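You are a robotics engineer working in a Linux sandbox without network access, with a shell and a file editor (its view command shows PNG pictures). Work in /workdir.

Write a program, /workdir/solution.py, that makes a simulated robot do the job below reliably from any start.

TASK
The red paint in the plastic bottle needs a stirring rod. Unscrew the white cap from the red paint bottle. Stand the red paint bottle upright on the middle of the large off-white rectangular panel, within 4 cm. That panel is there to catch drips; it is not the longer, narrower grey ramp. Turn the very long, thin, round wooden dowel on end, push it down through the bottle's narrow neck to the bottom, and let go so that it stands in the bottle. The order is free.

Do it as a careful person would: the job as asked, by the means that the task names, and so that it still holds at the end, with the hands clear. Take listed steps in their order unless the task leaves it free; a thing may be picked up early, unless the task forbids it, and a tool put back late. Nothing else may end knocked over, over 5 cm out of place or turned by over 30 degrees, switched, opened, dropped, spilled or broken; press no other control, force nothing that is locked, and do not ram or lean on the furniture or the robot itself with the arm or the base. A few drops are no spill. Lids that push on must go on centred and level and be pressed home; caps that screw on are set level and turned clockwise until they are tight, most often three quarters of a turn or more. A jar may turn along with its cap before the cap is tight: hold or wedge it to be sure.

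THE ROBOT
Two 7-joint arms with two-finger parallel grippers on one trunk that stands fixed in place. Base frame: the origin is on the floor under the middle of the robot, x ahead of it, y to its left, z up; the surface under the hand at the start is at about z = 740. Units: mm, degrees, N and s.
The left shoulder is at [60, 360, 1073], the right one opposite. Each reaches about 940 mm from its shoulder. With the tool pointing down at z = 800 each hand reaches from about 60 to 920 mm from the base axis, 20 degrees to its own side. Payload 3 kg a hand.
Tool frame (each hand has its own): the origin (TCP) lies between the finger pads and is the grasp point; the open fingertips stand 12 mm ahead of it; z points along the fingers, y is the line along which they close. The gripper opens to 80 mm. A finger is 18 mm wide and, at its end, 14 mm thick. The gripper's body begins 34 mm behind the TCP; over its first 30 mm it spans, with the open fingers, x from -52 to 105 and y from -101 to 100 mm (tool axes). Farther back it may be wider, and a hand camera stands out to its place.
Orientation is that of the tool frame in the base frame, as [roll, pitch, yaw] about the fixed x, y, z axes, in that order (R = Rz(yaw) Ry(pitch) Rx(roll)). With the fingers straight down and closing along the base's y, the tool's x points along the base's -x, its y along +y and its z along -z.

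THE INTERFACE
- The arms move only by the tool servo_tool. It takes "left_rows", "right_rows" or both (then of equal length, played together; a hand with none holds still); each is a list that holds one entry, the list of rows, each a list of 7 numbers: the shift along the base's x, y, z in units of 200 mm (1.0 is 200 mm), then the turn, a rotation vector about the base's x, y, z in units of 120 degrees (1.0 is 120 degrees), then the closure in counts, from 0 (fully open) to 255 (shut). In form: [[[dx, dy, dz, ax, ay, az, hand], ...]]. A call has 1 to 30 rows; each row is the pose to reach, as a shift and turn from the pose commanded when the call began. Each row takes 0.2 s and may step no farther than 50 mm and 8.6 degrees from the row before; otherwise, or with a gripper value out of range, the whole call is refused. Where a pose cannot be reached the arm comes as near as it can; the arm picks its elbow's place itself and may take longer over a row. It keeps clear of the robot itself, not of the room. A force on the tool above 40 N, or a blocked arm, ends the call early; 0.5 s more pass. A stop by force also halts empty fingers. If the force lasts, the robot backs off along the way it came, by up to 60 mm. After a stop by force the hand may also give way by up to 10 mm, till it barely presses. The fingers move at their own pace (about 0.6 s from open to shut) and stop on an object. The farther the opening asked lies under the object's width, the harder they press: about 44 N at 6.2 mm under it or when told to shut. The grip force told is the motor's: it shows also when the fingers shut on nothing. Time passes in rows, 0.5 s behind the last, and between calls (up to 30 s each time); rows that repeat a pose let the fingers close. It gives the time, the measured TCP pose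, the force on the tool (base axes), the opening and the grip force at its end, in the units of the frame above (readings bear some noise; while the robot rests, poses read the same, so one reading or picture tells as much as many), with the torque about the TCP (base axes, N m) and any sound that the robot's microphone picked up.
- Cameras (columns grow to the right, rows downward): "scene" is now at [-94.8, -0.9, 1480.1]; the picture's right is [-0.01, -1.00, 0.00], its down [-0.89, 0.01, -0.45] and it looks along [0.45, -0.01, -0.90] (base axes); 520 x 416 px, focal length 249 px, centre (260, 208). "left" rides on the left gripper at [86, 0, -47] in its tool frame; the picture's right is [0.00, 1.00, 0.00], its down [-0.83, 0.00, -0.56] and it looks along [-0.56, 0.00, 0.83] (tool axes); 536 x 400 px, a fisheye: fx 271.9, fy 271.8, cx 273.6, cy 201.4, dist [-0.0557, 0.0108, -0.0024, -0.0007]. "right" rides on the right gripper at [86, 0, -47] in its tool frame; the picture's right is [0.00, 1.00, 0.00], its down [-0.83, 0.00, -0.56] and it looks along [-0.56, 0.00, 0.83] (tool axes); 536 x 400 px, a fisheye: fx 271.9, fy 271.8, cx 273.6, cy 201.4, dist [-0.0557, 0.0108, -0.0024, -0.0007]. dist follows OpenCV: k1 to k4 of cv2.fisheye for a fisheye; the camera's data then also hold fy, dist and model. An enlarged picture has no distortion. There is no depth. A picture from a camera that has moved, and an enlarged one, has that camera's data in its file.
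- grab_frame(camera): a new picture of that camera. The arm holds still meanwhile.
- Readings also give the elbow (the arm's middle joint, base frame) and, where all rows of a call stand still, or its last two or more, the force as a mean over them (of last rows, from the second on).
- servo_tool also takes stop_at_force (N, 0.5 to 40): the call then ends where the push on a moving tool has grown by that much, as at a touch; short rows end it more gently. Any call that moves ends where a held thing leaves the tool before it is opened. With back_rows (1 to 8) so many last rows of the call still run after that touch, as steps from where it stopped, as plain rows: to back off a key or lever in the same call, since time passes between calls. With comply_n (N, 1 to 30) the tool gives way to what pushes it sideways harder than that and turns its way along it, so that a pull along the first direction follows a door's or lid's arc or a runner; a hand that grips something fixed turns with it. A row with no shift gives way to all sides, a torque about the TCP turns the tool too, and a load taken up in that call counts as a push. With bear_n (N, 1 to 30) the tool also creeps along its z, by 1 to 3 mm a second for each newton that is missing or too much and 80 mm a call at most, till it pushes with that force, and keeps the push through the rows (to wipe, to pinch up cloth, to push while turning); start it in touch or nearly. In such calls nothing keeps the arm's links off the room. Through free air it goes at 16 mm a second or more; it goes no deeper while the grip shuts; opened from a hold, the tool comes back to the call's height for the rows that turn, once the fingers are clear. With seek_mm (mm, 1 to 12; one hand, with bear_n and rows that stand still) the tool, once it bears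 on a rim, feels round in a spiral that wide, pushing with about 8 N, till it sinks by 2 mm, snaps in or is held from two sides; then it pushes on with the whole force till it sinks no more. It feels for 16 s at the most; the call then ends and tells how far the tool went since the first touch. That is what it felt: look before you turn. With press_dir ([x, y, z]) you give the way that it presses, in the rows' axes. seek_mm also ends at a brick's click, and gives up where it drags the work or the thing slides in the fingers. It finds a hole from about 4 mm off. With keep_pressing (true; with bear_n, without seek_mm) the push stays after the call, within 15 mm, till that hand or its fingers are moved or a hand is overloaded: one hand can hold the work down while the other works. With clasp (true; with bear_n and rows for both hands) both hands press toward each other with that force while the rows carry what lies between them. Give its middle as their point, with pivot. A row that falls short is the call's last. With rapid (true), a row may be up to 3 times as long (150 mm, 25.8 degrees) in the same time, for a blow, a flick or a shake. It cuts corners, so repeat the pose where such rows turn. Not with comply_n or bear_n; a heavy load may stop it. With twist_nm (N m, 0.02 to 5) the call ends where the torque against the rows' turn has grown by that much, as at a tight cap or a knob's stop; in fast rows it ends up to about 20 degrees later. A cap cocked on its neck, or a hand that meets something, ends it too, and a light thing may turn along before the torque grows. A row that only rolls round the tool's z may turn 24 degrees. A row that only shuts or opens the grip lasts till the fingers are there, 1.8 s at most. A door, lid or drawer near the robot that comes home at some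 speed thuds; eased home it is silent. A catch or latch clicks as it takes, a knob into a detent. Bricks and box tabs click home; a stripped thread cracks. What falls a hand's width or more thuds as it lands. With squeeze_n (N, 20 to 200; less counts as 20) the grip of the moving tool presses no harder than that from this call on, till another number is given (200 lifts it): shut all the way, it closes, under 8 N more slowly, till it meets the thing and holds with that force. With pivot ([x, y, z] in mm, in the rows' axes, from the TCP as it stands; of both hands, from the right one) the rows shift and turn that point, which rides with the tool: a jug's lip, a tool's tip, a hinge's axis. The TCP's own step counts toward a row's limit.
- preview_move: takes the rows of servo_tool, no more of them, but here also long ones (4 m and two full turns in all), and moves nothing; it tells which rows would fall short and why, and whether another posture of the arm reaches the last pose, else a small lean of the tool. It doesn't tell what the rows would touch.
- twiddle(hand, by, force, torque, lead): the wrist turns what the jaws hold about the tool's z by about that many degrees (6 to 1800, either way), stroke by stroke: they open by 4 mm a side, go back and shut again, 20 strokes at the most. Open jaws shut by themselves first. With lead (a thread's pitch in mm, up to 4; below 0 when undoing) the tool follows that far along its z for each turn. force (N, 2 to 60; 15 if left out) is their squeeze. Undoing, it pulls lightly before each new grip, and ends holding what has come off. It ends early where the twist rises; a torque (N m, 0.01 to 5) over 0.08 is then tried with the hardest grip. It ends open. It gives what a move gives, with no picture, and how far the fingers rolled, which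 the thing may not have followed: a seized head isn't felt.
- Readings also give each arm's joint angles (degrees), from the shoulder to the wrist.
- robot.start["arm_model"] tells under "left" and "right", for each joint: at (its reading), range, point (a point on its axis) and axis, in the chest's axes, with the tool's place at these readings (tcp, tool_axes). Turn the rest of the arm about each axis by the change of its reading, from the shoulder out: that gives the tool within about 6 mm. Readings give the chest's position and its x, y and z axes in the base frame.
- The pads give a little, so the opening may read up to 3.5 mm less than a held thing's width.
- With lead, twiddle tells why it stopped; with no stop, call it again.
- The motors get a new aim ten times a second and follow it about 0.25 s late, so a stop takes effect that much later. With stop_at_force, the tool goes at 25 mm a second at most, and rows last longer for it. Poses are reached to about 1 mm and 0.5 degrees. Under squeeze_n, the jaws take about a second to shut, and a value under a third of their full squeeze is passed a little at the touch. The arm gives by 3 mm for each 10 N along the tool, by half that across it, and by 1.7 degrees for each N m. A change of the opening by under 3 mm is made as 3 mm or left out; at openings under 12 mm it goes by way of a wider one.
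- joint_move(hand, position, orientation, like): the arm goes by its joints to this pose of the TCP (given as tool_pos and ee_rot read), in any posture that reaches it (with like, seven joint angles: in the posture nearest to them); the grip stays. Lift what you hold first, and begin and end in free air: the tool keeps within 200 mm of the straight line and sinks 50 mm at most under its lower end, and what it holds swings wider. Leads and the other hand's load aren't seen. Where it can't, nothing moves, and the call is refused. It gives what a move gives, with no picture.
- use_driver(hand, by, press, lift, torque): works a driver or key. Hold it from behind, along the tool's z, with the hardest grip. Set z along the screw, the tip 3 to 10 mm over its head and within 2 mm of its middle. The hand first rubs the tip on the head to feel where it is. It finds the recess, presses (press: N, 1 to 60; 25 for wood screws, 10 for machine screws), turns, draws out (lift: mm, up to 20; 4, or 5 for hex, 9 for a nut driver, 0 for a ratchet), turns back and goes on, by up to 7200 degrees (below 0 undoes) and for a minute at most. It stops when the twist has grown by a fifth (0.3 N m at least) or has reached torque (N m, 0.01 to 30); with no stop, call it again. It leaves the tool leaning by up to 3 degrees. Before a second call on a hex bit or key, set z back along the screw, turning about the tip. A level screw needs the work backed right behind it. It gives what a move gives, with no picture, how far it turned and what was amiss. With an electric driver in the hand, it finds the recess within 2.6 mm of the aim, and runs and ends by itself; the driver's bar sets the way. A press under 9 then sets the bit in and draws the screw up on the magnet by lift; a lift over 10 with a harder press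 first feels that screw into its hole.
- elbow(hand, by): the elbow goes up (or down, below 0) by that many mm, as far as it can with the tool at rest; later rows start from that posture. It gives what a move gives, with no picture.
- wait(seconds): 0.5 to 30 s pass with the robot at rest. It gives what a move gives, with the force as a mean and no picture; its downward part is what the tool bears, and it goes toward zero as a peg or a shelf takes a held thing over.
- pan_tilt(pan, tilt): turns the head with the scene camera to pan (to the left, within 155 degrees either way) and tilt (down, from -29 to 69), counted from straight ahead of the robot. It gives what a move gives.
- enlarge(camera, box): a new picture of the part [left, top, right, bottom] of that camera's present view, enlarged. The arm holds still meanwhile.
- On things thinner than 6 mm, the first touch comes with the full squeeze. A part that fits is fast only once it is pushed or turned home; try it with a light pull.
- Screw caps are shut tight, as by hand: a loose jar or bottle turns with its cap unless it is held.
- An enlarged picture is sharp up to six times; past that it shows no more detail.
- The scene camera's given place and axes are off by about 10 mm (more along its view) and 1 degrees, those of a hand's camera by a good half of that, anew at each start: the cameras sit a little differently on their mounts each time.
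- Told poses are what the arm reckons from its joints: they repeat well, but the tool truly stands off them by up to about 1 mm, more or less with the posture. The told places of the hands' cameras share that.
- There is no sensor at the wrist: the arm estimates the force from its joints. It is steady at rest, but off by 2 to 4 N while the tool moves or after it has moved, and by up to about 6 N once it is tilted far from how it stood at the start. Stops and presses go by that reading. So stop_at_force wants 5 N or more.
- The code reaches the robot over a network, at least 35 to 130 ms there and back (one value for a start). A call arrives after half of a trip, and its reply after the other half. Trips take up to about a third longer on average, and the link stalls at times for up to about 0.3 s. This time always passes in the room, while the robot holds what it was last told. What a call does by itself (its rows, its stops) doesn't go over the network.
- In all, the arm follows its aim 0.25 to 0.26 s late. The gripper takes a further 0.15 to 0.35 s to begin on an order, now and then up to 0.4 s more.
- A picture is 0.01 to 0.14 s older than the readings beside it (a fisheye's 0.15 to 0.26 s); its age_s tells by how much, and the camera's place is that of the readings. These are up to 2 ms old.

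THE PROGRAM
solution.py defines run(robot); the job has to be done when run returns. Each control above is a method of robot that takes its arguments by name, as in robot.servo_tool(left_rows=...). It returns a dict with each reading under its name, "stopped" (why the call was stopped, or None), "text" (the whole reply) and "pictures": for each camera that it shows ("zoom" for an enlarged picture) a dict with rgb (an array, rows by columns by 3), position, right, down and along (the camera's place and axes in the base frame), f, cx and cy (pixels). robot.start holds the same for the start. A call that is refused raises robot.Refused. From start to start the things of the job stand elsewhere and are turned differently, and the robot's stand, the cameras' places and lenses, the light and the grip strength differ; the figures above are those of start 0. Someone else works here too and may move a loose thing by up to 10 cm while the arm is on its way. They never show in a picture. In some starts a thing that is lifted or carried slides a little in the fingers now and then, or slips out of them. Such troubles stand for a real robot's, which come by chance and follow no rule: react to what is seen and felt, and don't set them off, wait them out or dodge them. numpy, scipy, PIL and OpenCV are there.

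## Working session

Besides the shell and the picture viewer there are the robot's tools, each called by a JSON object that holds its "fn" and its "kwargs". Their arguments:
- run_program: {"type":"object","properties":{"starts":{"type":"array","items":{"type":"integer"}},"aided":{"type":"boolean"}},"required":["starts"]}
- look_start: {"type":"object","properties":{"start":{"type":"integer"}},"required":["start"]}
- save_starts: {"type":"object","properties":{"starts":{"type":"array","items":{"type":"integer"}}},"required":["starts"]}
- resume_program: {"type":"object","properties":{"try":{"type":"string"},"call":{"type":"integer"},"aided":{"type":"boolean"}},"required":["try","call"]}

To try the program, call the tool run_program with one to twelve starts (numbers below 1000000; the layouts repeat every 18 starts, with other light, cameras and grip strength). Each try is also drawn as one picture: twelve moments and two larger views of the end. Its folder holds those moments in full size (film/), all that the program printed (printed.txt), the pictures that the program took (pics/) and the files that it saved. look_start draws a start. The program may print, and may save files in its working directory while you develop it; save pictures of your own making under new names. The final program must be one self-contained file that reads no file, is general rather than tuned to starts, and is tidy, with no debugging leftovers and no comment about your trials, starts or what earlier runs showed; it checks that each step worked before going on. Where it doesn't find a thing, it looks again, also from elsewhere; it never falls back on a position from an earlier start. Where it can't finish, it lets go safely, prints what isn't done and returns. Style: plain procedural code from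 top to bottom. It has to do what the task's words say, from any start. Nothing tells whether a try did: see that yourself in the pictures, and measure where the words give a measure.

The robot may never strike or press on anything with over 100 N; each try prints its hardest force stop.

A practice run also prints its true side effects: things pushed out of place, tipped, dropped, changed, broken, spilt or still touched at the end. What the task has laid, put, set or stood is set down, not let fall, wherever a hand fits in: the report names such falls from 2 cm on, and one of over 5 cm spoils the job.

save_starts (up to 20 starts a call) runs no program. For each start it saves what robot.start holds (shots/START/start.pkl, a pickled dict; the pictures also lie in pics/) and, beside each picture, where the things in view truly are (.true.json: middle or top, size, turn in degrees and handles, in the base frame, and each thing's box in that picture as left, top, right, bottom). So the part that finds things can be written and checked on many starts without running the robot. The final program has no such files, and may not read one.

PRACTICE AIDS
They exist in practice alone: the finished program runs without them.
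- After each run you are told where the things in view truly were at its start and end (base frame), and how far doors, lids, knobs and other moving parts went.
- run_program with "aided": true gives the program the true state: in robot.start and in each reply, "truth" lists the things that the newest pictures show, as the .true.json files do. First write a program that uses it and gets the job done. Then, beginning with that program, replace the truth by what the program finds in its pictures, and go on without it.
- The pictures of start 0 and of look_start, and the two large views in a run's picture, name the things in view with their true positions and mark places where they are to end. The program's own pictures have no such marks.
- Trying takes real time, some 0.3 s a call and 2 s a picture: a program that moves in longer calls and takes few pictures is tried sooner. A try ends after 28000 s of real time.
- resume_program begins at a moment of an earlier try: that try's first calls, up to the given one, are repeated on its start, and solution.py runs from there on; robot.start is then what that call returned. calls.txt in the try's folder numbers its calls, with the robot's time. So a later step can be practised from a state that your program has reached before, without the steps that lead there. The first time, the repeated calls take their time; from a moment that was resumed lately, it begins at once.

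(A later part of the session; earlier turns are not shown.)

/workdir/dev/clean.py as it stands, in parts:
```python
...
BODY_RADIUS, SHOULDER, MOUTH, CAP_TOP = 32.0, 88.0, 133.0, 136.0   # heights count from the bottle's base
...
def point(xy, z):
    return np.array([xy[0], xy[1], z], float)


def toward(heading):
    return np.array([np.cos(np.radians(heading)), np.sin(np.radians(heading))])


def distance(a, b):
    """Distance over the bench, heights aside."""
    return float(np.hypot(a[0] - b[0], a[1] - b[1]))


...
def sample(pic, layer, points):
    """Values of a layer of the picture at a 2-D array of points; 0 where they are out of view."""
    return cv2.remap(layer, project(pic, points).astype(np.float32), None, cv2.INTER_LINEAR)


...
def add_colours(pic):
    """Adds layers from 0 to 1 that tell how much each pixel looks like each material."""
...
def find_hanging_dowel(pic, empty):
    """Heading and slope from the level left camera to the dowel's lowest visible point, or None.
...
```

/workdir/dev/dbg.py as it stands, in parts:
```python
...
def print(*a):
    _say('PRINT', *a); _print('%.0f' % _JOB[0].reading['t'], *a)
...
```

```bash
cd /workdir; python3 dev/sum.py 015; echo; awk '$1>160 && $1<200' runs/015_start15/trace.txt | cut -c1-250
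```

```text
015_start0 | 
015_start2 | 144.9 TIP [ 0.8  1.3 -8.7] ; 164.3 touch_down (, right, 942.75) -> -6.65 < insert_dowel ; 164.3 Setback: the dowel did not reach the bottle's bottom. ; 239.6 TIP [ 1.2  2.4 -8. ] ; 258.9 touch_down (, right, 942.13) -> -7.23 < insert_dowel ; 258.9 Setback: the dowel did not reach the bottle's bottom.
015_start3 | 166.6 TIP [ 1.3  2.4 -6.6] ; 185.4 touch_down (, right, 940.70) -> -4.90 < insert_dowel
015_start5 | 
015_start6 | 
015_start10 | 
015_start11 | 
015_start12 | 
015_start15 | 192.7 Setback: the dowel does not stand in the bottle. ; 211.3 Setback: the dowel is not to be seen. ; 222.8 Setback: the dowel is not to be seen. ; 234.6 Setback: the dowel is not to be seen. ; 246.3 Setback: the dowel is not to be seen. ; 257.9 Setback: the dowel is not to be seen. ; 267.2 Stopped, as the dowel is not to be seen. Not done: standing the dowel in the bottle, standing the bottle on the panel.
015_start16 | 132.8 Setback: the dowel is not where it was.

 162.0   r [493.6, -75.7, 1078.4] F[6.6, 2.2, -6.6] gap 3.8 q -25 -1 37 141 99 83 39  
 163.7   r [424.5, -29.1, 1045.4] F[7.3, 2.3, -7.4] gap 3.8 q -20 -5 40 150 109 81 32  
 163.7 PIC 21 measure_tip<w bottle[495.0, 38.0, 807.0] t0 panel[464.0, 434.0, 744.0] t0 dowel[426.0, -20.0, 998.0] t0 lid[475.0, -71.0, 754.0] t0
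 163.7 find_hanging_dowel  -> (233.71, -0.20) < measure_tip
 165.6   r [494.3, -76.3, 1078.5] F[6.1, 3.6, -7.0] gap 3.8 q -24 0 35 141 98 83 39  
 167.2   r [553.6, -38.7, 1045.9] F[6.1, 2.2, -6.5] gap 3.8 q -22 16 39 128 96 72 36  
 167.2 PIC 22 measure_tip<w bottle[495.0, 38.0, 807.0] t0 panel[464.0, 434.0, 744.0] t0 dowel[554.0, -29.0, 999.0] t0 lid[475.0, -71.0, 754.0] t0
 167.2 find_hanging_dowel  -> (296.74, -0.20) < measure_tip
 168.9   r [494.1, -76.0, 1078.3] F[7.5, 3.4, -7.5] gap 3.8 q -26 0 38 141 99 83 39  
 168.9 measure_tip (, {}, [   0.     9.5 -190.5]) -> [  -0.8   11.7 -188.2] < insert_dowel
 169.8   r [494.2, -76.1, 1076.2] F[6.9, 3.1, -6.6] gap 3.8 q -26 0 38 141 99 82 39  
 172.2   r [494.5, 28.8, 1075.9] F[5.4, 1.0, -7.6] gap 3.8 q -17 6 44 134 107 69 37  
 177.3   r [494.7, 28.9, 1007.4] F[7.9, 3.8, -4.8] gap 3.8 q -15 17 42 133 105 66 27  
 182.5   r [494.7, 28.8, 938.9] F[5.8, 2.1, -6.5] gap 3.8 q -13 29 39 130 103 64 19  
 185.2   r [495.0, 28.9, 932.2] F[6.0, 2.3, -4.7] gap 3.8 q -13 30 39 130 103 64 18 stopped in row 11 (right hand): the force on the tool changed by as much as was asked; the commanded pose now  
 186.5   r [495.1, 29.1, 932.3] F[5.6, 2.2, -5.3] gap 3.8 q -13 30 39 130 103 63 19 stopped in row 3 (right hand): the force on the tool changed by as much as was asked; the commanded pose now l 
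 186.5 touch_down (, right, 931.84) -> 0.46 < insert_dowel
 187.8   r [495.1, 29.1, 932.3] F[5.6, 2.1, -6.0] gap 9.5 q -13 30 39 130 103 63 19  
 188.8   r [495.1, 29.1, 932.3] F[5.6, 2.2, -6.1] gap 27.5 q -13 30 39 130 103 63 19  
 190.3   r [495.0, -25.9, 941.6] F[6.4, 4.0, -7.5] gap 27.5 q -18 25 37 134 98 69 21  
 192.7   r [494.6, -56.2, 1089.4] F[4.7, 1.3, -3.4] gap 27.5 q -17 -13 39 134 70 57 69  
 192.7 PIC 23 dowel_stands<w bottle[495.0, 38.0, 807.0] t0 panel[464.0, 434.0, 744.0] t0 dowel[495.0, 32.0, 884.0] t2 lid[475.0, -71.0, 754.0] t0
 192.7 find_hanging_dowel  -> (266.88, -0.00) < dowel_stands
 192.7 dowel_stands  -> False < insert_dowel
 192.7 PRINT Setback: the dowel does not stand in the bottle.
 193.8   r [494.6, -56.1, 1089.3] F[4.7, 1.3, -3.5] gap 32.5 q -17 -13 39 135 70 57 69  
 194.9   r [494.6, -56.1, 1089.4] F[4.6, 1.2, -3.4] gap 51.5 q -17 -13 39 135 70 57 69  
 196.1   r [494.6, -56.1, 1089.4] F[4.5, 1.2, -3.4] gap 79.5 q -17 -13 39 135 70 57 69  
```

```bash
cd /workdir; awk '$1>122 && $1<360' runs/015_start2/trace.txt | cut -c1-220 | sed 's/bottle\[.*panel\[[^]]*\] t0//; s/stopped in row/STOP/; s/(right hand): the force on the tool changed by as much.*//' 
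```

```text
 123.7   r [422.6, -265.6, 779.8] F[-2.1, 1.6, -1.3] gap 3.7 q -20 17 25 155 -41 11 -14  
 126.0   r [423.5, -265.4, 930.1] F[-1.0, 0.9, -0.4] gap 3.7 q -28 -21 47 158 25 39 -64  
 129.9   r [451.0, -167.3, 955.2] F[-1.0, 0.3, 1.5] gap 3.7 q -46 -19 71 142 28 53 18  
 133.7   r [478.5, -67.9, 979.4] F[-2.1, 0.4, 1.1] gap 3.7 q -55 -27 85 134 53 53 84  
 137.5   r [478.1, -77.0, 1078.2] F[-2.6, 0.5, -2.2] gap 3.7 q -38 -5 50 144 100 85 39  
 139.3   r [412.9, -30.4, 1045.3] F[-2.9, -0.2, -0.1] gap 3.7 q -34 -10 55 152 111 85 34  
 139.3 PIC 16 measure_tip<w  dowel[413.0, -21.0, 994.0] t0 lid[458.0, -73.0, 754.0] t0
 139.3 find_hanging_dowel  -> (238.15, -0.28) < measure_tip
 141.2   r [478.0, -77.1, 1078.8] F[-4.4, 0.2, -1.0] gap 3.7 q -39 -5 50 144 100 86 38  
 143.0   r [542.0, -32.2, 1045.0] F[-3.7, 1.3, -1.3] gap 3.7 q -34 18 52 129 94 68 35  
 143.0 PIC 17 measure_tip<w  dowel[542.0, -23.0, 994.0] t0 lid[458.0, -73.0, 754.0] t0
 143.0 find_hanging_dowel  -> (300.99, -0.34) < measure_tip
 144.9   r [479.2, -77.9, 1078.5] F[-2.3, 0.6, -1.9] gap 3.7 q -41 -5 52 144 100 86 38  
 144.9 measure_tip (, {}, [   0.     9.5 -190.5]) -> [   0.8   10.8 -199.2] < insert_dowel
 145.9   r [477.5, -77.1, 1087.7] F[-3.3, -1.2, -2.3] gap 3.7 q -41 -7 52 144 101 87 40  
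 148.3   r [477.3, 28.0, 1087.3] F[-2.4, -0.1, -0.6] gap 3.7 q -32 1 59 137 109 71 38  
 153.4   r [477.3, 28.0, 1018.6] F[-2.9, 0.6, -0.8] gap 3.7 q -30 17 58 136 105 63 26  
 158.6   r [477.6, 28.0, 949.5] F[-3.6, 0.6, 0.5] gap 3.7 q -24 30 51 133 102 59 17  
 163.0   r [477.3, 28.3, 936.1] F[-2.0, 0.5, 0.1] gap 3.7 q -23 33 50 132 101 59 16 STOP 19 
 164.3   r [477.8, 27.8, 936.1] F[-2.4, 0.5, -0.2] gap 3.7 q -23 33 49 132 101 59 16 STOP 4 
 164.3 touch_down (, right, 942.75) -> -6.65 < insert_dowel
 164.3 PRINT Setback: the dowel did not reach the bottle's bottom.
 166.4   r [476.3, 28.0, 1086.5] F[-3.3, 0.4, -2.1] gap 3.7 q -33 1 60 137 109 71 38  
 168.2   r [476.8, -77.0, 1086.9] F[-3.2, 0.7, -1.1] gap 3.7 q -39 -7 50 144 101 87 40  
 169.2   r [477.1, -77.3, 1078.3] F[-2.6, 0.4, -0.6] gap 3.7 q -39 -5 50 144 101 86 39  
 173.0   r [477.5, -68.3, 979.3] F[-2.5, -0.7, 0.0] gap 3.7 q -55 -27 84 135 54 52 85  
 176.7   r [450.4, -166.7, 954.4] F[0.0, 0.0, 0.8] gap 3.7 q -47 -19 72 142 28 53 18  
 180.5   r [422.5, -265.6, 929.7] F[-0.9, 1.0, 1.2] gap 3.7 q -26 -20 45 158 24 38 -62  
 182.7   r [422.3, -265.6, 779.8] F[-2.3, 1.8, 1.3] gap 3.7 q -24 18 28 155 -46 11 -11  
 183.7   r [422.4, -266.0, 776.9] F[-1.6, 1.2, 0.9] gap 3.7 q -23 18 27 155 -47 11 -10  
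 185.5   r [422.6, -266.0, 758.5] F[-0.9, 0.5, 1.4] gap 3.7 q -17 22 20 153 -53 9 -5  
 188.1   r [422.5, -265.4, 752.1] F[-1.0, 1.1, 1.9] gap 3.7 q -14 23 17 152 -54 8 -4 STOP 10 
 189.3   r [422.5, -265.5, 752.1] F[-0.9, 1.2, 1.3] gap 3.7 q -14 23 17 152 -54 8 -4 STOP 3 
 189.3 touch_down (, right, 752.00) -> 0.10 < let_go
 190.5   r [422.4, -265.5, 752.1] F[-1.0, 0.7, 0.7] gap 9.5 q -14 23 17 152 -54 8 -4  
 191.7   r [422.4, -265.5, 752.1] F[-0.7, 1.2, 0.6] gap 27.5 q -14 23 17 152 -54 8 -4  
 194.1   r [422.1, -265.7, 914.5] F[0.9, -0.6, -0.9] gap 27.5 q -32 -19 51 159 26 36 -64  
 195.7   r [422.4, -265.7, 914.8] F[1.2, -0.8, 0.4] gap 79.6 q -32 -19 51 158 26 36 -63  
 197.5   r [422.2, -266.1, 1060.1] F[-1.4, 1.2, -1.4] gap 79.6 q -27 -38 38 148 25 65 -66  
 200.6   r [406.2, -220.5, 1165.5] F[-0.8, 0.8, 0.1] gap 79.6 q -38 -51 42 135 32 87 -9  
 200.6 PIC 18 search<pick_dowel  dowel[449.0, -221.0, 742.0] t90 lid[458.0, -73.0, 754.0] t0
 200.6 find_dowel  -> ([ 372.7 -341.6], [515.9 -96. ]) < search
 200.6 choose_dowel_grip  -> ([ 419.1 -262. ], 239.74, 50.00) < pick_dowel
 202.4   r [406.1, -220.4, 1165.4] F[-0.7, 0.6, -0.1] gap 30.3 q -38 -51 42 135 32 87 -9  
 205.5   r [419.4, -262.4, 1019.9] F[-1.9, 1.0, 1.7] gap 30.3 q -27 -36 42 152 27 59 -66  
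 207.1   r [419.3, -262.0, 880.5] F[-0.3, 0.1, 1.8] gap 30.3 q -39 -12 59 160 22 28 -60  
 207.1 PIC 19 see_dowel<w  dowel[449.0, -221.0, 742.0] t90 lid[458.0, -73.0, 754.0] t0
 207.1 see_dowel (, [ 419.1 -262. ], 239.74, 50.00, 25) -> ([ 421.7 -265.8], 239.63) < pick_dowel
 209.6   r [421.8, -266.3, 765.6] F[-0.5, 0.6, 1.1] gap 30.3 q -24 22 27 153 -54 11 -4  
 209.6 PIC 20 see_dowel<w  dowel[449.0, -221.0, 742.0] t90 lid[458.0, -73.0, 754.0] t0
 209.6 see_dowel (, [ 421.7 -265.8], 239.63, 50.00, 8) -> ([ 422.5 -264.8], 239.72) < pick_dowel
 210.8   r [422.6, -265.0, 761.0] F[-0.7, -0.8, 0.3] gap 30.3 q -23 23 25 152 -56 11 -3  
 214.0   r [423.2, -265.2, 752.3] F[-1.8, 0.3, 1.4] gap 30.3 q -21 24 22 151 -59 10 0 STOP 13 
 215.2   r [423.3, -265.2, 752.4] F[-1.6, -0.1, 0.8] gap 30.3 q -21 24 23 151 -59 11 -1 STOP 3 
 215.2 touch_down (, right, 752.00) -> 0.40 < pick_dowel
 215.2 PIC 21 see_dowel<w  dowel[449.0, -221.0, 742.0] t90 lid[458.0, -73.0, 754.0] t0
 215.2 see_dowel (, [ 422.5 -264.8], 239.72, 50.00, 7) -> ([ 421.9 -265.3], 239.71) < pick_dowel
 216.7   r [423.3, -265.2, 752.3] F[-1.5, 0.0, 0.9] gap 3.7 q -21 24 23 151 -58 11 -1  
 216.7 PIC 22 insert_dowel<attempt  dowel[449.0, -222.0, 743.0] t90 lid[458.0, -73.0, 754.0] t0
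 218.6   r [422.3, -265.3, 779.9] F[-1.2, 0.2, 0.1] gap 3.7 q -28 19 31 155 -48 13 -9  
 220.9   r [422.2, -264.7, 929.7] F[-1.3, -0.8, -1.4] gap 3.7 q -35 -24 54 158 30 41 -67  
 224.7   r [450.3, -166.7, 954.5] F[-0.4, -0.3, 0.2] gap 3.7 q -54 -29 78 141 39 59 10  
 228.5   r [477.4, -67.9, 979.9] F[-0.6, 1.2, -0.7] gap 3.7 q -58 -40 84 133 64 63 78  
 232.2   r [477.7, -77.2, 1078.3] F[-3.5, 0.3, -1.3] gap 3.7 q -48 -6 59 144 102 87 39  
 234.0   r [411.5, -30.6, 1044.9] F[-1.5, 0.4, -0.7] gap 3.7 q -42 -13 63 153 113 88 34  
 234.0 PIC 23 measure_tip<w  dowel[412.0, -21.0, 995.0] t0 lid[458.0, -73.0, 754.0] t0
 234.0 find_hanging_dowel  -> (237.55, -0.27) < measure_tip
 235.9   r [477.6, -76.8, 1078.0] F[-3.2, 1.1, -0.1] gap 3.7 q -48 -6 59 144 101 87 39  
 237.7   r [540.4, -32.6, 1044.7] F[-3.2, -0.5, -0.8] gap 3.7 q -40 21 60 130 93 64 35  
 237.7 PIC 24 measure_tip<w  dowel[541.0, -23.0, 994.0] t0 lid[458.0, -73.0, 754.0] t0
 237.7 find_hanging_dowel  -> (300.65, -0.34) < measure_tip
 239.6   r [477.2, -77.3, 1078.3] F[-2.1, 0.3, 0.4] gap 3.7 q -51 -7 62 144 102 88 39  
 239.6 measure_tip (, {}, [   0.     9.5 -190.5]) -> [   1.2   11.9 -198.5] < insert_dowel
 240.6   r [475.8, -77.0, 1086.7] F[-2.8, 0.2, -0.7] gap 3.7 q -51 -10 61 144 103 90 40  
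 243.0   r [476.0, 27.9, 1086.5] F[-1.2, 0.1, -1.5] gap 3.7 q -46 2 73 137 109 70 37  
 248.2   r [476.0, 27.8, 1017.4] F[-2.8, 1.1, -0.3] gap 3.7 q -36 22 65 136 103 59 25  
 253.3   r [475.8, 27.9, 948.6] F[-2.1, 0.6, -0.7] gap 3.7 q -29 34 56 133 100 55 16  
 257.6   r [475.9, 27.7, 934.9] F[-3.6, -0.1, 1.1] gap 3.7 q -27 36 54 132 99 55 15 STOP 18 
 258.9   r [476.1, 28.2, 934.9] F[-3.2, 0.7, 1.1] gap 3.7 q -27 36 54 132 99 55 15 STOP 3 
 258.9 touch_down (, right, 942.13) -> -7.23 < insert_dowel
 258.9 PRINT Setback: the dowel did not reach the bottle's bottom.
 261.0   r [476.7, 27.5, 1086.6] F[-2.6, -0.8, -2.0] gap 3.7 q -44 2 72 137 109 70 38  
 262.8   r [476.5, -77.9, 1086.8] F[-3.3, 0.0, -0.5] gap 3.7 q -51 -10 61 144 103 90 41  
 263.8   r [478.2, -77.9, 1078.7] F[-3.6, -0.7, -0.7] gap 3.7 q -52 -7 62 144 102 88 39  
 267.6   r [478.0, -68.2, 979.9] F[-1.7, -1.2, 0.2] gap 3.7 q -58 -42 84 133 65 64 78  
 271.4   r [450.5, -166.6, 954.6] F[0.4, 0.1, -0.8] gap 3.7 q -55 -32 79 141 42 60 9  
 275.1   r [423.2, -265.6, 929.5] F[-0.4, 1.1, 1.7] gap 3.7 q -37 -25 56 157 32 41 -68  
 277.6   r [423.3, -265.7, 780.1] F[-1.5, -0.1, 0.1] gap 3.7 q -32 20 35 154 -52 14 -7  
 278.5   r [422.8, -264.9, 777.4] F[-1.9, -0.5, 0.8] gap 3.7 q -31 20 33 154 -53 13 -6  
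 280.3   r [423.4, -265.5, 759.2] F[-1.8, 1.9, 0.4] gap 3.7 q -27 24 29 151 -60 13 0  
 283.1   r [422.9, -265.5, 752.1] F[-1.8, 0.4, 0.3] gap 3.7 q -25 25 26 151 -63 12 1 STOP 11 
 284.3   r [422.9, -265.5, 752.1] F[-2.0, 0.6, 0.4] gap 3.7 q -25 25 26 151 -63 12 1 STOP 3 
 284.3 touch_down (, right, 752.00) -> 0.10 < let_go
 285.7   r [422.9, -265.4, 752.1] F[-1.5, 0.2, -0.5] gap 9.5 q -25 25 26 151 -63 12 2  
 286.7   r [422.9, -265.4, 752.1] F[-1.8, 0.2, -0.5] gap 27.5 q -25 25 26 151 -63 12 2  
 289.5   r [423.1, -265.0, 915.0] F[-1.8, -0.1, -0.5] gap 27.5 q -38 -22 58 158 32 37 -67  
 291.1   r [423.2, -264.9, 915.0] F[-1.6, 0.0, -0.7] gap 79.7 q -38 -22 58 158 31 37 -67  
 292.9   r [422.1, -265.3, 1060.4] F[-0.2, 0.5, -1.0] gap 79.7 q -32 -41 42 148 29 66 -69  
 296.1   r [404.2, -218.4, 1165.2] F[-1.6, 0.6, -0.1] gap 79.7 q -42 -54 45 134 35 90 -11  
 296.1 PIC 25 search<pick_dowel  dowel[449.0, -222.0, 742.0] t90 lid[458.0, -73.0, 754.0] t0
 296.1 find_dowel  -> ([ 373.1 -342.4], [516.9 -97.2]) < search
 296.1 choose_dowel_grip  -> ([ 419.7 -263. ], 239.61, 50.00) < pick_dowel
 297.7   r [404.2, -218.4, 1165.1] F[-1.4, 0.6, -0.5] gap 30.4 q -42 -54 45 134 35 90 -12  
 300.9   r [419.4, -262.5, 1020.3] F[-0.7, 0.4, 0.7] gap 30.4 q -32 -38 46 152 31 60 -69  
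 302.5   r [419.3, -262.3, 880.5] F[-1.2, 1.0, 0.7] gap 30.4 q -46 -15 67 159 29 29 -65  
 302.5 PIC 26 see_dowel<w  dowel[449.0, -222.0, 742.0] t90 lid[458.0, -73.0, 754.0] t0
 302.5 see_dowel (, [ 419.7 -263. ], 239.61, 50.00, 25) -> ([ 421.5 -266.5], 239.52) < pick_dowel
 305.3   r [421.6, -266.0, 766.2] F[-0.9, -0.1, 1.8] gap 30.4 q -120 -23 148 152 60 13 -89  
 305.3 PIC 27 see_dowel<w  dowel[449.0, -222.0, 742.0] t90 lid[458.0, -73.0, 754.0] t0
 305.3 see_dowel (, [ 421.5 -266.5], 239.52, 50.00, 8) -> ([ 421.9 -265.9], 239.58) < pick_dowel
 306.5   r [422.1, -265.4, 761.5] F[-1.8, -0.6, 1.0] gap 30.4 q -118 -25 146 151 64 15 -92  
 309.6   r [422.0, -265.4, 752.5] F[-1.3, -0.3, 1.4] gap 30.4 q -113 -29 142 150 72 18 -97 STOP 12 
 310.7   r [422.1, -265.2, 752.4] F[-1.4, 0.2, 1.8] gap 30.3 q -112 -29 142 149 71 18 -96 STOP 3 
 310.7 touch_down (, right, 752.00) -> 0.40 < pick_dowel
 310.7 PIC 28 see_dowel<w  dowel[449.0, -222.0, 742.0] t90 lid[458.0, -73.0, 754.0] t0
 310.7 see_dowel (, [ 421.9 -265.9], 239.58, 50.00, 7) -> ([ 422.5 -266.2], 239.56) < pick_dowel
 312.4   r [422.2, -265.3, 752.4] F[-0.8, 0.6, 1.3] gap 3.7 q -112 -29 142 149 71 18 -96  
 312.4 PIC 29 insert_dowel<attempt  dowel[448.0, -222.0, 743.0] t90 lid[458.0, -73.0, 754.0] t0
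 314.3   r [421.8, -265.8, 779.5] F[-0.8, -0.6, -1.3] gap 3.7 q -106 -24 135 153 62 18 -90  
 316.6   r [421.6, -265.5, 929.8] F[-1.3, 0.6, 0.2] gap 3.7 q -42 -30 62 157 39 44 -73  
 320.3   r [449.8, -167.3, 954.5] F[-1.4, -1.4, -0.9] gap 3.7 q -58 -40 80 140 48 65 4  
 324.1   r [477.2, -68.1, 979.4] F[-1.4, -0.6, -0.8] gap 3.7 q -59 -49 83 132 70 71 76  
 327.9   r [477.6, -77.9, 1078.0] F[-3.9, 0.6, -2.2] gap 3.7 q -58 -9 69 144 103 90 39  
 329.7   r [412.2, -31.2, 1045.8] F[-3.0, -1.3, -0.3] gap 3.7 q -49 -18 69 153 115 92 36  
 329.7 PIC 30 measure_tip<w  dowel[413.0, -22.0, 995.0] t0 lid[458.0, -73.0, 754.0] t0
 329.7 find_hanging_dowel  -> (238.32, -0.26) < measure_tip
 331.6   r [478.3, -77.7, 1078.2] F[-3.2, -0.7, -1.8] gap 3.7 q -60 -10 70 144 103 91 40  
 333.4   r [541.1, -32.9, 1045.1] F[-3.7, 0.2, -1.1] gap 3.7 q -45 25 65 130 90 61 35  
 333.4 PIC 31 measure_tip<w  dowel[541.0, -24.0, 994.0] t0 lid[458.0, -73.0, 754.0] t0
 333.4 find_hanging_dowel  -> (299.75, -0.26) < measure_tip
 335.3   r [477.4, -77.6, 1078.1] F[-2.3, 0.8, -1.5] gap 3.7 q -62 -11 72 144 104 92 40  
 335.3 measure_tip (, {}, [   0.     9.5 -190.5]) -> [   0.1    8.8 -191.6] < insert_dowel
 336.3   r [477.4, -77.7, 1079.3] F[-2.5, 1.1, -1.9] gap 3.7 q -62 -12 72 144 104 92 40  
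 338.7   r [478.1, 26.9, 1079.5] F[-2.5, 0.7, -2.1] gap 3.7 q -72 -12 96 138 115 82 41  
 343.9   r [477.6, 27.5, 1010.5] F[-2.9, 1.2, -1.1] gap 3.7 q -88 -26 111 138 124 95 38  
 349.0   r [477.5, 27.9, 942.0] F[-2.9, -0.1, -0.9] gap 3.7 q -97 -37 122 137 130 103 34  
 351.9   r [478.1, 26.9, 935.4] F[-3.7, -0.5, 0.7] gap 3.7 q -98 -38 122 136 131 103 34 STOP 11 
 353.3   r [477.8, 27.8, 935.2] F[-3.2, -0.8, 0.4] gap 3.7 q -98 -38 123 136 131 104 34 STOP 4 
 353.3 touch_down (, right, 935.07) -> 0.13 < insert_dowel
 354.4   r [477.8, 27.8, 935.1] F[-3.1, -0.9, -0.5] gap 9.5 q -98 -38 123 136 131 104 34  
 355.6   r [477.8, 27.8, 935.1] F[-3.2, -0.7, -0.4] gap 27.5 q -98 -38 123 136 131 104 34  
 357.2   r [477.6, -27.8, 945.1] F[-2.5, 2.2, 0.6] gap 27.5 q -100 -36 118 141 125 109 32  
 359.6   r [477.6, -57.2, 1089.7] F[-2.1, -0.2, -0.8] gap 27.5 q -54 -41 66 137 89 84 65  
 359.6 PIC 32 dowel_stands<w  dowel[473.0, 37.0, 884.0] t2 lid[458.0, -73.0, 754.0] t0
 359.6 find_hanging_dowel  -> (261.75, -0.28) < dowel_stands
 359.6 dowel_stands  -> True < insert_dowel
```

```bash
cd /workdir; cat dev/show.py; grep PIC runs/015_start15/trace.txt | sed -n '20,25p' | cut -c1-80; grep PIC runs/015_start3/trace.txt | cut -c1-60 | grep -i "tip\|insert\|stands"; python3 dev/show.py /tmp/a.png 3 015_start2:15,16,17 015_start15:20,22,23
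```

```text
import pickle,sys,numpy as np,cv2
# show.py out cols run:idx ...
out,cols=sys.argv[1],int(sys.argv[2]); ims=[]
C={}
for a in sys.argv[3:]:
    r,i=a.split(':'); 
    if r not in C: C[r]=pickle.load(open(f'/workdir/runs/{r}/log.pkl','rb'))
    for j in i.split(','):
        l=C[r][int(j)]; im=np.zeros((416,536,3),np.uint8); p=l['pic']['rgb']; im[:p.shape[0],:p.shape[1]]=p
        cv2.putText(im,f"{r[4:]} {j} {l['tag']} {l['cam']}",(4,14),0,0.5,(0,255,0),1); ims.append(im)
while len(ims)%cols: ims.append(0*ims[0])
cv2.imwrite(out,np.vstack([np.hstack(ims[i:i+cols]) for i in range(0,len(ims),cols)])[...,::-1])
 145.3 PIC 19 see_dowel<w bottle[495.0, 38.0, 807.0] t0 panel[464.0, 434.0, 744.
 146.7 PIC 20 insert_dowel<attempt bottle[495.0, 38.0, 807.0] t0 panel[464.0, 43
 163.7 PIC 21 measure_tip<w bottle[495.0, 38.0, 807.0] t0 panel[464.0, 434.0, 74
 167.2 PIC 22 measure_tip<w bottle[495.0, 38.0, 807.0] t0 panel[464.0, 434.0, 74
 192.7 PIC 23 dowel_stands<w bottle[495.0, 38.0, 807.0] t0 panel[464.0, 434.0, 7
 201.0 PIC 24 search<pick_dowel bottle[495.0, 38.0, 807.0] t0 panel[464.0, 434.0
 143.6 PIC 19 insert_dowel<attempt bottle[480.0, 41.0, 806.0
 160.6 PIC 20 measure_tip<w bottle[480.0, 41.0, 806.0] t0 pa
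 164.5 PIC 21 measure_tip<w bottle[480.0, 41.0, 806.0] t0 pa
 191.6 PIC 22 dowel_stands<w bottle[480.0, 41.0, 806.0] t0 p
```

View /tmp/a.png

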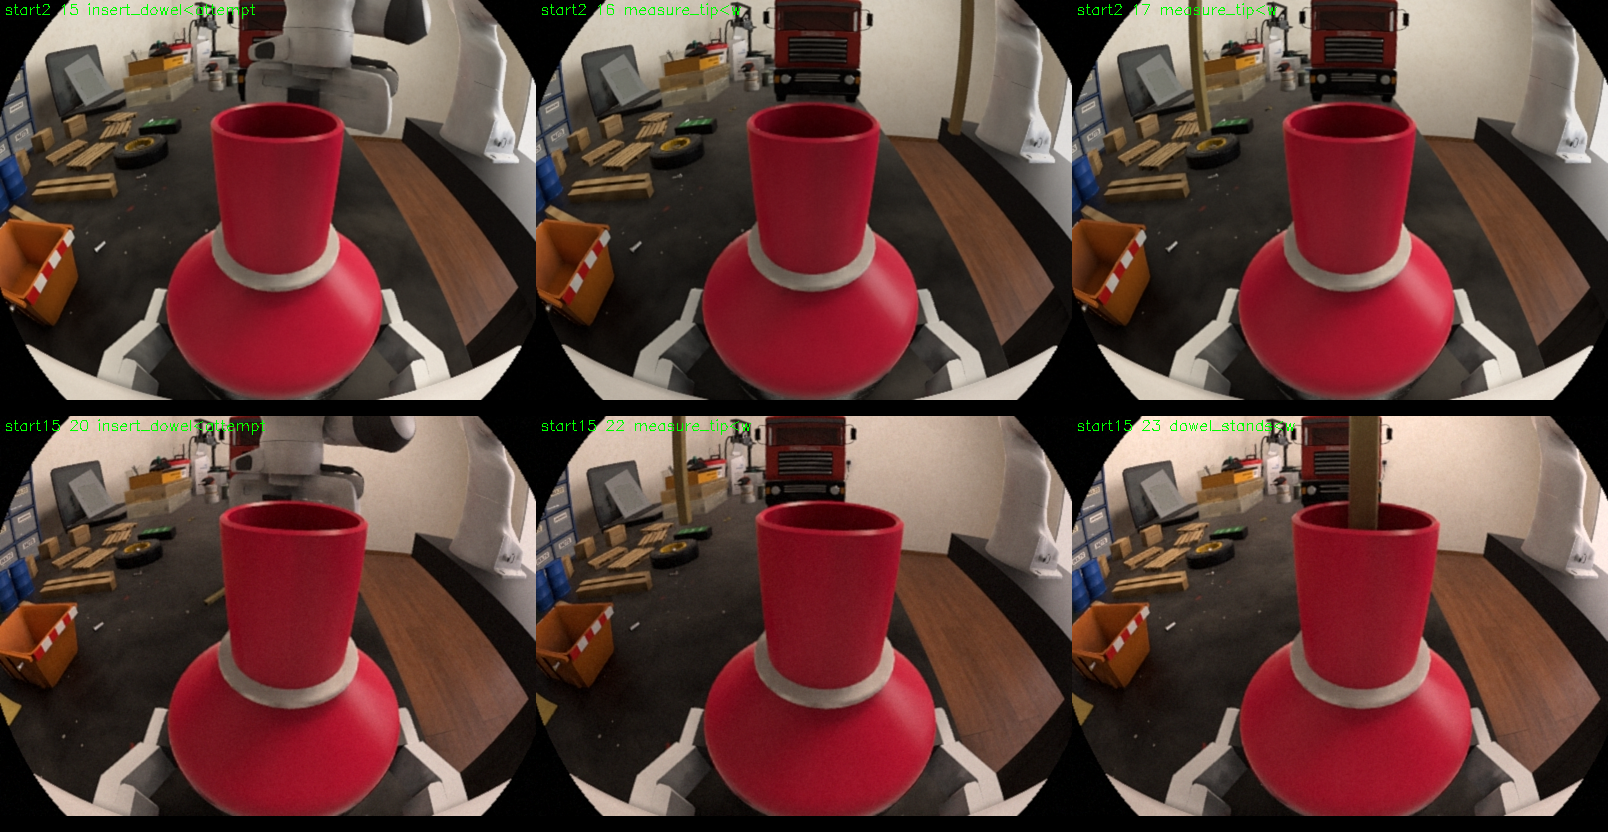

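```bash
cd /workdir/dev; cat > t7.py <<'E'
import pickle,glob,sys,numpy as np,cv2,importlib
sys.path.insert(0,'/workdir/dev')
import clean as C
def cases(pat):
    for d in sorted(sum([glob.glob(f'/workdir/runs/{a}*') for a in pat],[])):
        try: L=pickle.load(open(d+'/log.pkl','rb'))
        except Exception: continue
        empty=None
        for i,l in enumerate(L):
            if l['tag'].startswith('insert_dowel'): empty=l
            if l['tag'].startswith(('measure_tip','dowel_stands')): yield d.split('/')[-1],i,l,empty
if __name__=='__main__':
    ims=[]
    for name,i,l,e in cases(sys.argv[1:]):
        pic=C.add_colours(dict(l['pic'])); empty=C.add_colours(dict(e['pic']))
        slope, heading = np.mgrid[0.3:-0.5:-0.004, 215:325:0.2]
        points = pic["position"] + np.dstack([*C.toward(heading), slope])
        now, before = C.sample(pic, pic["smooth"], points), C.sample(pic, empty["smooth"], points)
        s=C.find_hanging_dowel(pic,empty)
        c=int((s[0]-215)/0.2) if s else 275
        c=np.clip(c,40,510)
        gain = np.median(now[before > 20] / before[before > 20])
        diff=np.clip(abs(now-gain*before)*5,0,255)
        im=np.vstack([now[:,c-40:c+40]*1.5,diff[:,c-40:c+40]]).clip(0,255).astype(np.uint8).copy()
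        if s: r=int((0.3-s[1])/0.004); cv2.line(im,(0,r),(15,r),(0,255,0),1)
        cv2.putText(im,name[2:3]+name[9:]+':'+str(i),(0,12),0,0.4,(0,255,0),1)
        print(name,i,l['tag'][:6],now[100,c].round(),now[70,c].round())
        ims.append(im)
    n=22
    while len(ims)%n: ims.append(0*ims[0])
    cv2.imwrite('/tmp/a.png',np.vstack([np.hstack(ims[i:i+n]) for i in range(0,len(ims),n)])[...,::-1])
E
python3 t7.py 013 014 015 | grep -i "dowel_\|start15\|start2 "
```

```text
013_start1 27 dowel_ [84. 67. 41.] [86. 71. 43.]
013_start4 21 dowel_ [104.  14.  29.] [50. 36. 22.]
014_start13 28 dowel_ [78. 63. 36.] [80. 65. 37.]
014_start14 22 dowel_ [98. 68. 50.] [129. 110.  81.]
014_start17 23 dowel_ [93. 77. 46.] [92. 75. 45.]
014_start7 21 dowel_ [157.  22.  43.] [74. 55. 32.]
014_start8 22 dowel_ [55. 44. 23.] [63. 53. 30.]
014_start9 23 dowel_ [82. 57. 35.] [85. 64. 39.]
015_start0 22 dowel_ [72. 54. 31.] [80. 65. 37.]
015_start10 22 dowel_ [45. 34. 21.] [59. 50. 33.]
015_start11 22 dowel_ [68. 45. 27.] [82. 61. 36.]
015_start12 21 dowel_ [80. 68. 40.] [84. 72. 43.]
015_start15 21 measur [82. 60. 34.] [84. 64. 37.]
015_start15 22 measur [62. 45. 23.] [62. 45. 23.]
015_start15 23 dowel_ [67. 43. 24.] [74. 50. 28.]
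015_start16 24 dowel_ [63. 54. 32.] [64. 55. 33.]
015_start2 16 measur [66. 48. 26.] [71. 53. 29.]
015_start2 17 measur [70. 54. 28.] [68. 53. 28.]
015_start2 23 measur [76. 59. 33.] [77. 63. 36.]
015_start2 24 measur [58. 45. 24.] [64. 51. 28.]
015_start2 30 measur [71. 56. 30.] [79. 61. 34.]
015_start2 31 measur [69. 54. 28.] [66. 52. 26.]
015_start2 32 dowel_ [56. 43. 23.] [62. 48. 26.]
015_start3 22 dowel_ [81. 70. 40.] [83. 72. 42.]
015_start5 21 dowel_ [72. 60. 36.] [76. 65. 40.]
015_start6 22 dowel_ [59. 52. 33.] [58. 52. 33.]
```

View /tmp/a.png

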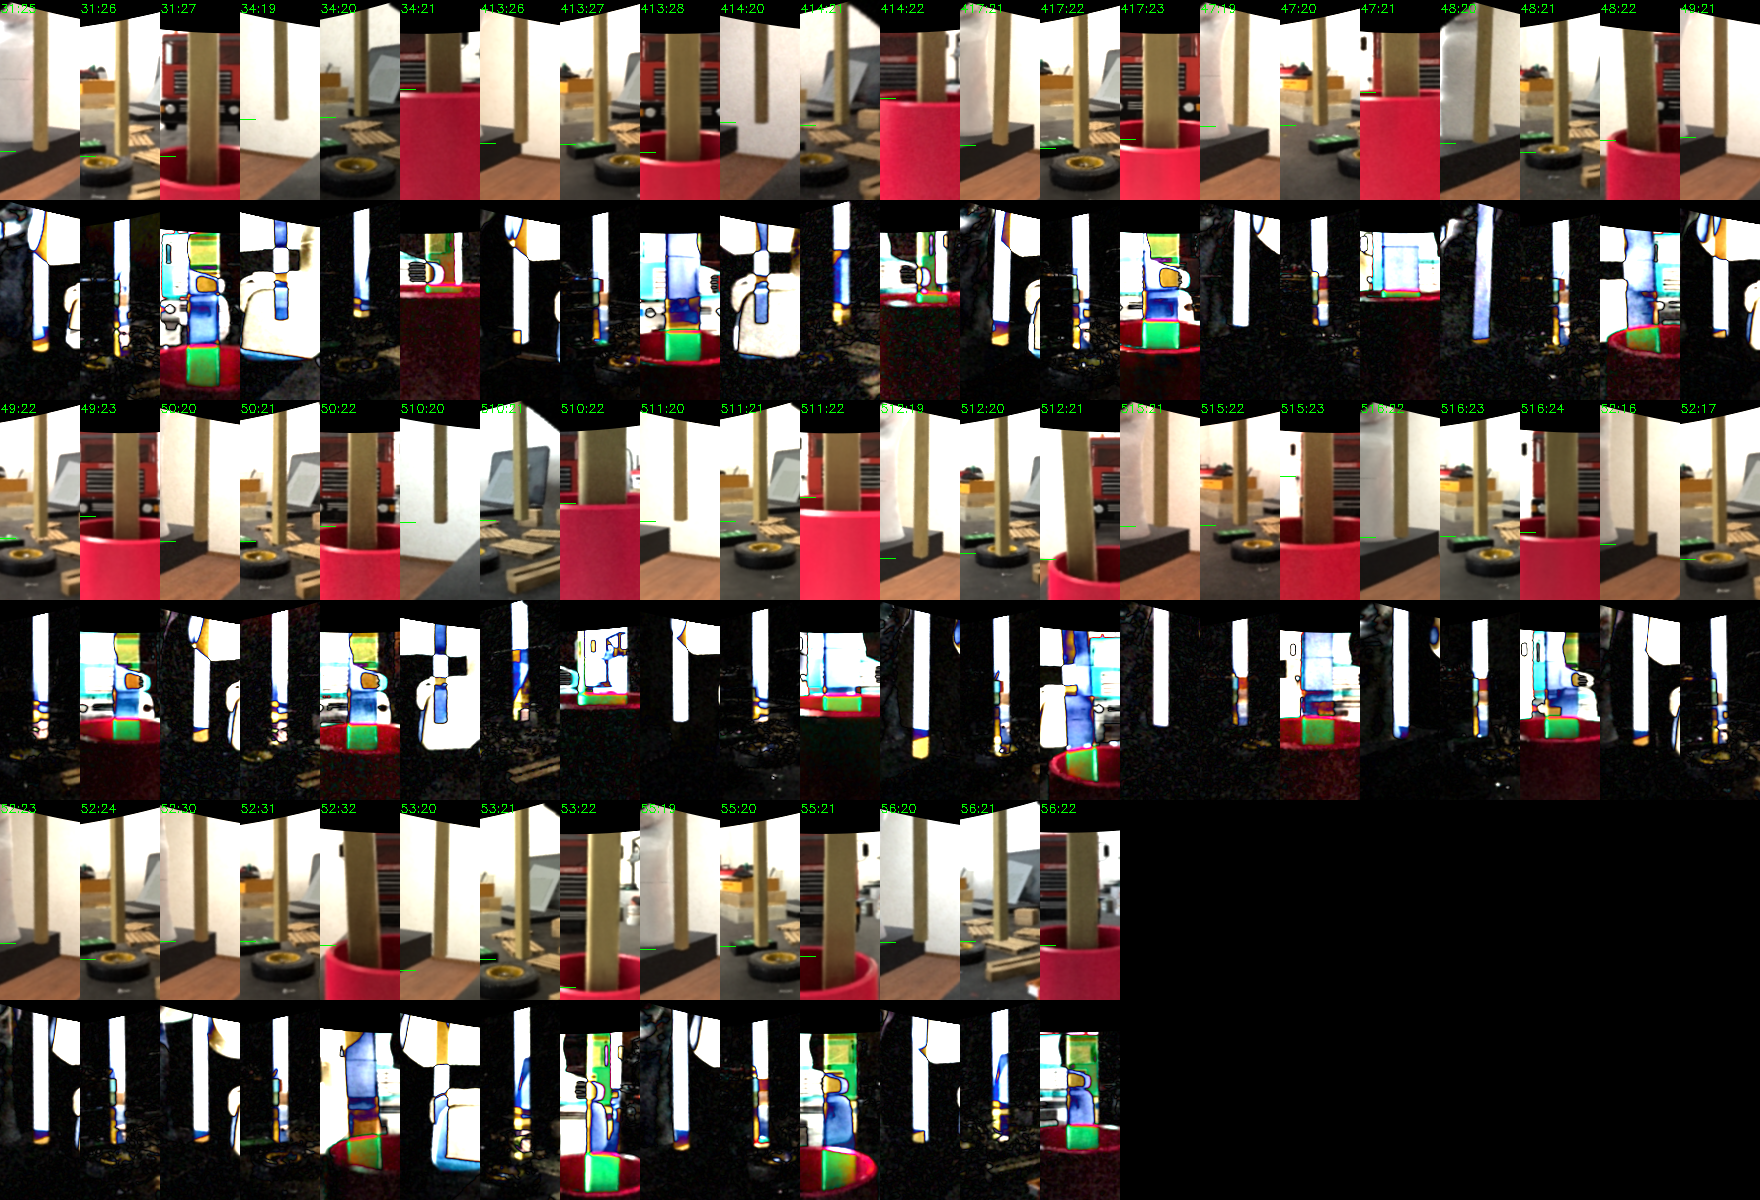

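```bash
cd /workdir/dev; cat > t8.py <<'E'
import sys,numpy as np,cv2
from t7 import *
from clean import *
def fh(pic, other, ahead, TH=18, dbg=None):
    slope, heading = np.mgrid[0.3:-0.8:-0.004, ahead - 22:ahead + 22:0.2]
    points = pic["position"] + np.dstack([*toward(heading), slope])
    now, before = sample(pic, pic["smooth"], points), sample(other, other["smooth"], points)
    gain = np.median(now[before > 20] / before[before > 20])
    r, g, b = np.moveaxis(now, -1, 0)
    mask = (abs(now - gain * before).max(2) > TH) & (g > 1.15 * b) & (g > 0.5 * r)
    mask = cv2.morphologyEx(mask.astype(np.uint8), cv2.MORPH_OPEN, np.ones((5, 5), np.uint8))
    mask = cv2.morphologyEx(mask, cv2.MORPH_CLOSE, np.ones((15, 1), np.uint8))
    if dbg is not None: dbg.append(np.vstack([now[:200]*1.3,np.dstack([mask[:200]*255]*3)]).clip(0,255).astype(np.uint8))
    count, labels, stats, _ = cv2.connectedComponentsWithStats(mask)
    for blob in 1 + np.argsort(-stats[1:, cv2.CC_STAT_HEIGHT]):
        rows, columns = np.nonzero(labels == blob)
        top, width = rows.min(), len(rows) / stats[blob, cv2.CC_STAT_HEIGHT]
        hangs_from_above = now[max(top - 12, 0), columns[0]].max() < 15
        if hangs_from_above and rows.max() - top > 12 and 5 < width < 60:
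            low = rows > rows.max() - 25
            return heading[rows[low], columns[low]].mean(), slope[rows.max(), 0]
    return None
cs=list(cases(sys.argv[1:])); i=0; dbg=[]
while i<len(cs):
    name,k,l,e=cs[i]
    if l['tag'].startswith('measure'):
        a,b=l,cs[i+1][2]; i+=2
        A,B=add_colours(dict(a['pic'])),add_colours(dict(b['pic'])); eye=A['position']
        ahead=np.degrees(np.arctan2(*(a['bottle']-eye)[1::-1]))%360
        tr=[t for t in a['truth'] if t['name']=='wooden dowel'][0]
        out=f"{name} true tipz {tr['centre'][2]-140.5-a['st']['right_tool_pos'][2]:.1f} t{tr.get('tilt')}"
        for TH in (12,18,25,32):
            sa,sb=fh(A,B,ahead-31,TH),fh(B,A,ahead+31,TH)
            if sa is None or sb is None: out+=' | None'; continue
            pa,pb=eye-a['st']['right_tool_pos'],eye-b['st']['right_tool_pos']
            ra,rb=np.linalg.solve(np.c_[toward(sa[0]),-toward(sb[0])],(pb-pa)[:2])
            xy=pa[:2]+ra*toward(sa[0])
            out+=f" | {xy[0]:4.1f} {xy[1]:4.1f} {pa[2]+ra*sa[1]:.1f} {pb[2]+rb*sb[1]:.1f}"
        print(out)
    else:
        i+=1; P=add_colours(dict(l['pic'])); out='      stands'
        for TH in (12,18,25,32):
            s=fh(P,B,ahead,TH,dbg if TH==18 else None)
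            if s is None: out+=' | None'; continue
            reach=distance(eye,l['bottle']); low=eye+reach*point(toward(s[0]),s[1])
            out+=f" | {distance(low,l['bottle']):.1f} {low[2]-l['bottle'][2]-MOUTH:.1f}"
        print(out,' neg:',fh(A,B,ahead),fh(B,A,ahead))
n=9
while len(dbg)%n: dbg.append(0*dbg[0])
cv2.imwrite('/tmp/a.png',np.vstack([np.hstack([d[:,:218] for d in dbg[i:i+n]]) for i in range(0,len(dbg),n)])[...,::-1])
E
python3 t8.py 013 014 015
```

```text
013_start1 true tipz -191.7 t0 | 10.0 22.3 -188.4 -218.0 | 10.8 23.6 -186.7 -212.0 |  7.4 18.7 -188.4 -206.5 |  8.6 20.6 -185.6 -206.1
      stands | 1.2 -3.7 | 1.2 -3.7 | 1.2 -3.7 | 1.3 -3.7  neg: None None
013_start4 true tipz -192.1 t0 |  0.7 10.5 -191.5 -191.9 |  0.8 10.5 -191.5 -191.4 |  0.7 10.3 -191.5 -191.4 |  0.5  9.9 -191.6 -191.4
      stands | 0.3 -0.5 | 0.2 -0.5 | 0.1 -0.5 | 1.0 -0.1  neg: None None
014_start13 true tipz -192.0 t0 | 19.8 44.5 -180.9 -217.5 | 19.8 44.4 -181.0 -217.1 | 20.0 44.7 -180.9 -217.1 |  0.8  9.9 -191.7 -165.3
      stands | 0.1 -2.8 | 0.1 -2.8 | 0.1 -2.8 | 0.1 -2.8  neg: None None
014_start14 true tipz -192.0 t0 |  9.6 33.2 -186.5 -228.4 |  9.7 33.3 -186.5 -227.9 |  9.5 32.9 -186.6 -228.0 |  3.7 19.2 -189.4 -208.2
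      stands | 0.7 -0.3 | 0.6 -0.3 | 0.6 -0.3 | 0.8 -0.3  neg: None None
014_start17 true tipz -195.1 t3 | -2.2 56.4 -212.2 -207.9 | 12.9 39.9 -187.0 -220.1 |  6.5 31.1 -189.7 -210.9 |  8.0 33.3 -188.9 -210.6
      stands | 0.1 -2.8 | 0.1 -2.8 | 0.1 -2.8 | 0.1 -2.8  neg: (np.float64(263.3683701365549), np.float64(0.08399999999999999)) (np.float64(272.5455325654415), np.float64(0.08399999999999999))
014_start7 true tipz -192.1 t1 | 22.9 49.9 -185.2 -223.8 | 22.9 49.9 -185.2 -223.9 | -0.2 16.6 -193.6 -202.4 | -0.6 16.6 -193.7 -191.5
      stands | 0.5 0.0 | 0.5 0.0 | 0.4 0.0 | 0.4 0.0  neg: None (np.float64(276.71546065605924), np.float64(0.07999999999999999))
014_start8 true tipz -191.7 t2 |  9.5 58.6 -222.0 -229.9 | None |  2.2 54.3 -227.9 -198.9 |  2.2 54.5 -227.8 -198.9
      stands | 5.5 -2.2 | 5.5 -2.2 | 5.5 -2.2 | 5.5 -2.2  neg: None None
014_start9 true tipz -191.7 t0 | -11.0 49.8 -219.5 -201.9 | -11.5 49.5 -219.8 -201.6 | -16.2 45.2 -223.5 -201.5 |  5.9 15.2 -186.6 -211.5
      stands | 0.4 -1.8 | 0.5 -1.8 | 0.3 -1.6 | 0.4 4.0  neg: None None
015_start0 true tipz -193.4 t1 | None | 12.0 30.6 -193.6 -216.9 | 12.0 31.2 -193.4 -216.2 | 11.9 30.2 -190.1 -216.6
      stands | 0.9 -2.7 | 0.9 -2.7 | 0.8 -2.7 | 0.7 -1.6  neg: None (np.float64(264.26945428737884), np.float64(0.06799999999999998))
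015_start10 true tipz -191.3 t0 |  0.9 10.6 -192.4 -191.3 |  0.9 10.5 -192.4 -191.3 |  0.8 10.3 -192.5 -190.9 |  0.7 10.0 -192.5 -190.9
      stands | 0.2 -0.6 | 0.2 -0.6 | 0.2 -0.6 | 0.2 -0.6  neg: None None
015_start11 true tipz -190.9 t0 |  2.7 13.1 -190.9 -207.4 |  1.6 10.9 -191.3 -196.8 |  1.5 10.7 -191.4 -191.4 |  1.4 10.7 -191.4 -189.4
      stands | 1.7 -1.2 | 1.7 -1.2 | 1.7 -1.2 | 1.9 -1.2  neg: None None
015_start12 true tipz -192.6 t1 | 15.1 34.2 -186.3 -202.9 | 15.2 34.4 -186.3 -202.8 | 16.1 35.3 -185.8 -202.8 | 11.6 29.2 -188.4 -200.4
      stands | 5.5 -3.5 | 5.5 -3.5 | 5.5 -3.5 | 5.5 -3.5  neg: None None
015_start15 true tipz -187.9 t0 | 20.4 42.1 -181.0 -216.8 | 21.2 43.0 -180.8 -216.7 | 24.6 46.4 -179.8 -216.3 | -2.5  9.7 -189.3 -189.7
      stands | 0.3 -2.0 | 0.3 -2.0 | 0.3 -1.8 | 0.3 0.2  neg: None None
015_start16 true tipz -191.7 t0 | None | 19.1 36.7 -183.8 -214.9 | 18.5 35.9 -184.1 -213.7 | -0.8  9.7 -192.3 -201.7
      stands | 0.1 -1.7 | 0.1 -1.7 | 0.1 -1.7 | 2.2 12.5  neg: None None
015_start2 true tipz -191.8 t0 |  1.2 11.4 -192.0 -200.6 |  0.7 10.5 -192.3 -190.8 |  0.7 10.8 -191.8 -190.2 |  1.3 11.5 -191.5 -189.1
015_start2 true tipz -190.4 t0 | None | None | 17.5 37.8 -182.5 -220.2 | 15.5 34.5 -183.6 -214.4
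015_start2 true tipz -191.3 t0 | None | None | 17.2 36.6 -183.0 -221.4 | -9.7 -7.5 -196.7 -179.9
      stands | 5.8 -2.6 | 5.8 -2.6 | 5.8 -2.6 | 5.8 -2.6  neg: None None
015_start3 true tipz -191.6 t1 | None | -39.3 18.5 -261.6 -148.5 | -19.9 -32.2 -189.8 -147.0 | -19.7 -32.2 -189.8 -145.2
      stands | 1.2 -4.2 | 1.2 -4.2 | 1.3 -4.2 | 1.3 -4.2  neg: (np.float64(293.41492511534483), np.float64(-0.436)) (np.float64(290.6181341047655), np.float64(0.02799999999999997))
015_start5 true tipz -190.8 t0 | None |  0.2 58.1 -217.7 -197.4 |  0.2 56.7 -216.7 -197.9 |  0.3 56.9 -216.6 -197.5
      stands | 5.3 -2.9 | 5.3 -2.9 | 5.3 -2.9 | 5.4 -1.4  neg: None None
015_start6 true tipz -190.3 t0 |  0.6 12.1 -191.6 -191.1 |  0.0 11.5 -191.8 -191.2 | -0.1 11.2 -191.3 -184.3 | -0.5 10.4 -191.6 -184.4
      stands | 0.5 -2.5 | 0.5 -2.5 | 0.5 -2.5 | 0.5 -1.8  neg: None None
```

```bash
cd /workdir/dev; cat > t9.py <<'E'
from t7 import *
from clean import *
cs=[c for c in cases(['014_start13','014_start8','015_start3','015_start5'])if c[2]['tag'].startswith('measure')]
rows=[]
for i in range(0,len(cs),2):
    A,B,E=[x['pic']['rgb'].astype(np.float32) for x in (cs[i][2],cs[i+1][2],cs[i][3])]
    rows.append(np.hstack([A,np.clip(abs(A-B)*5,0,255),np.clip(abs(B-E)*5,0,255)])[:260])
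cv2.imwrite('/tmp/a.png',np.vstack(rows).astype(np.uint8)[...,::-1])
E
python3 t9.py
```

```text
(no output)
```

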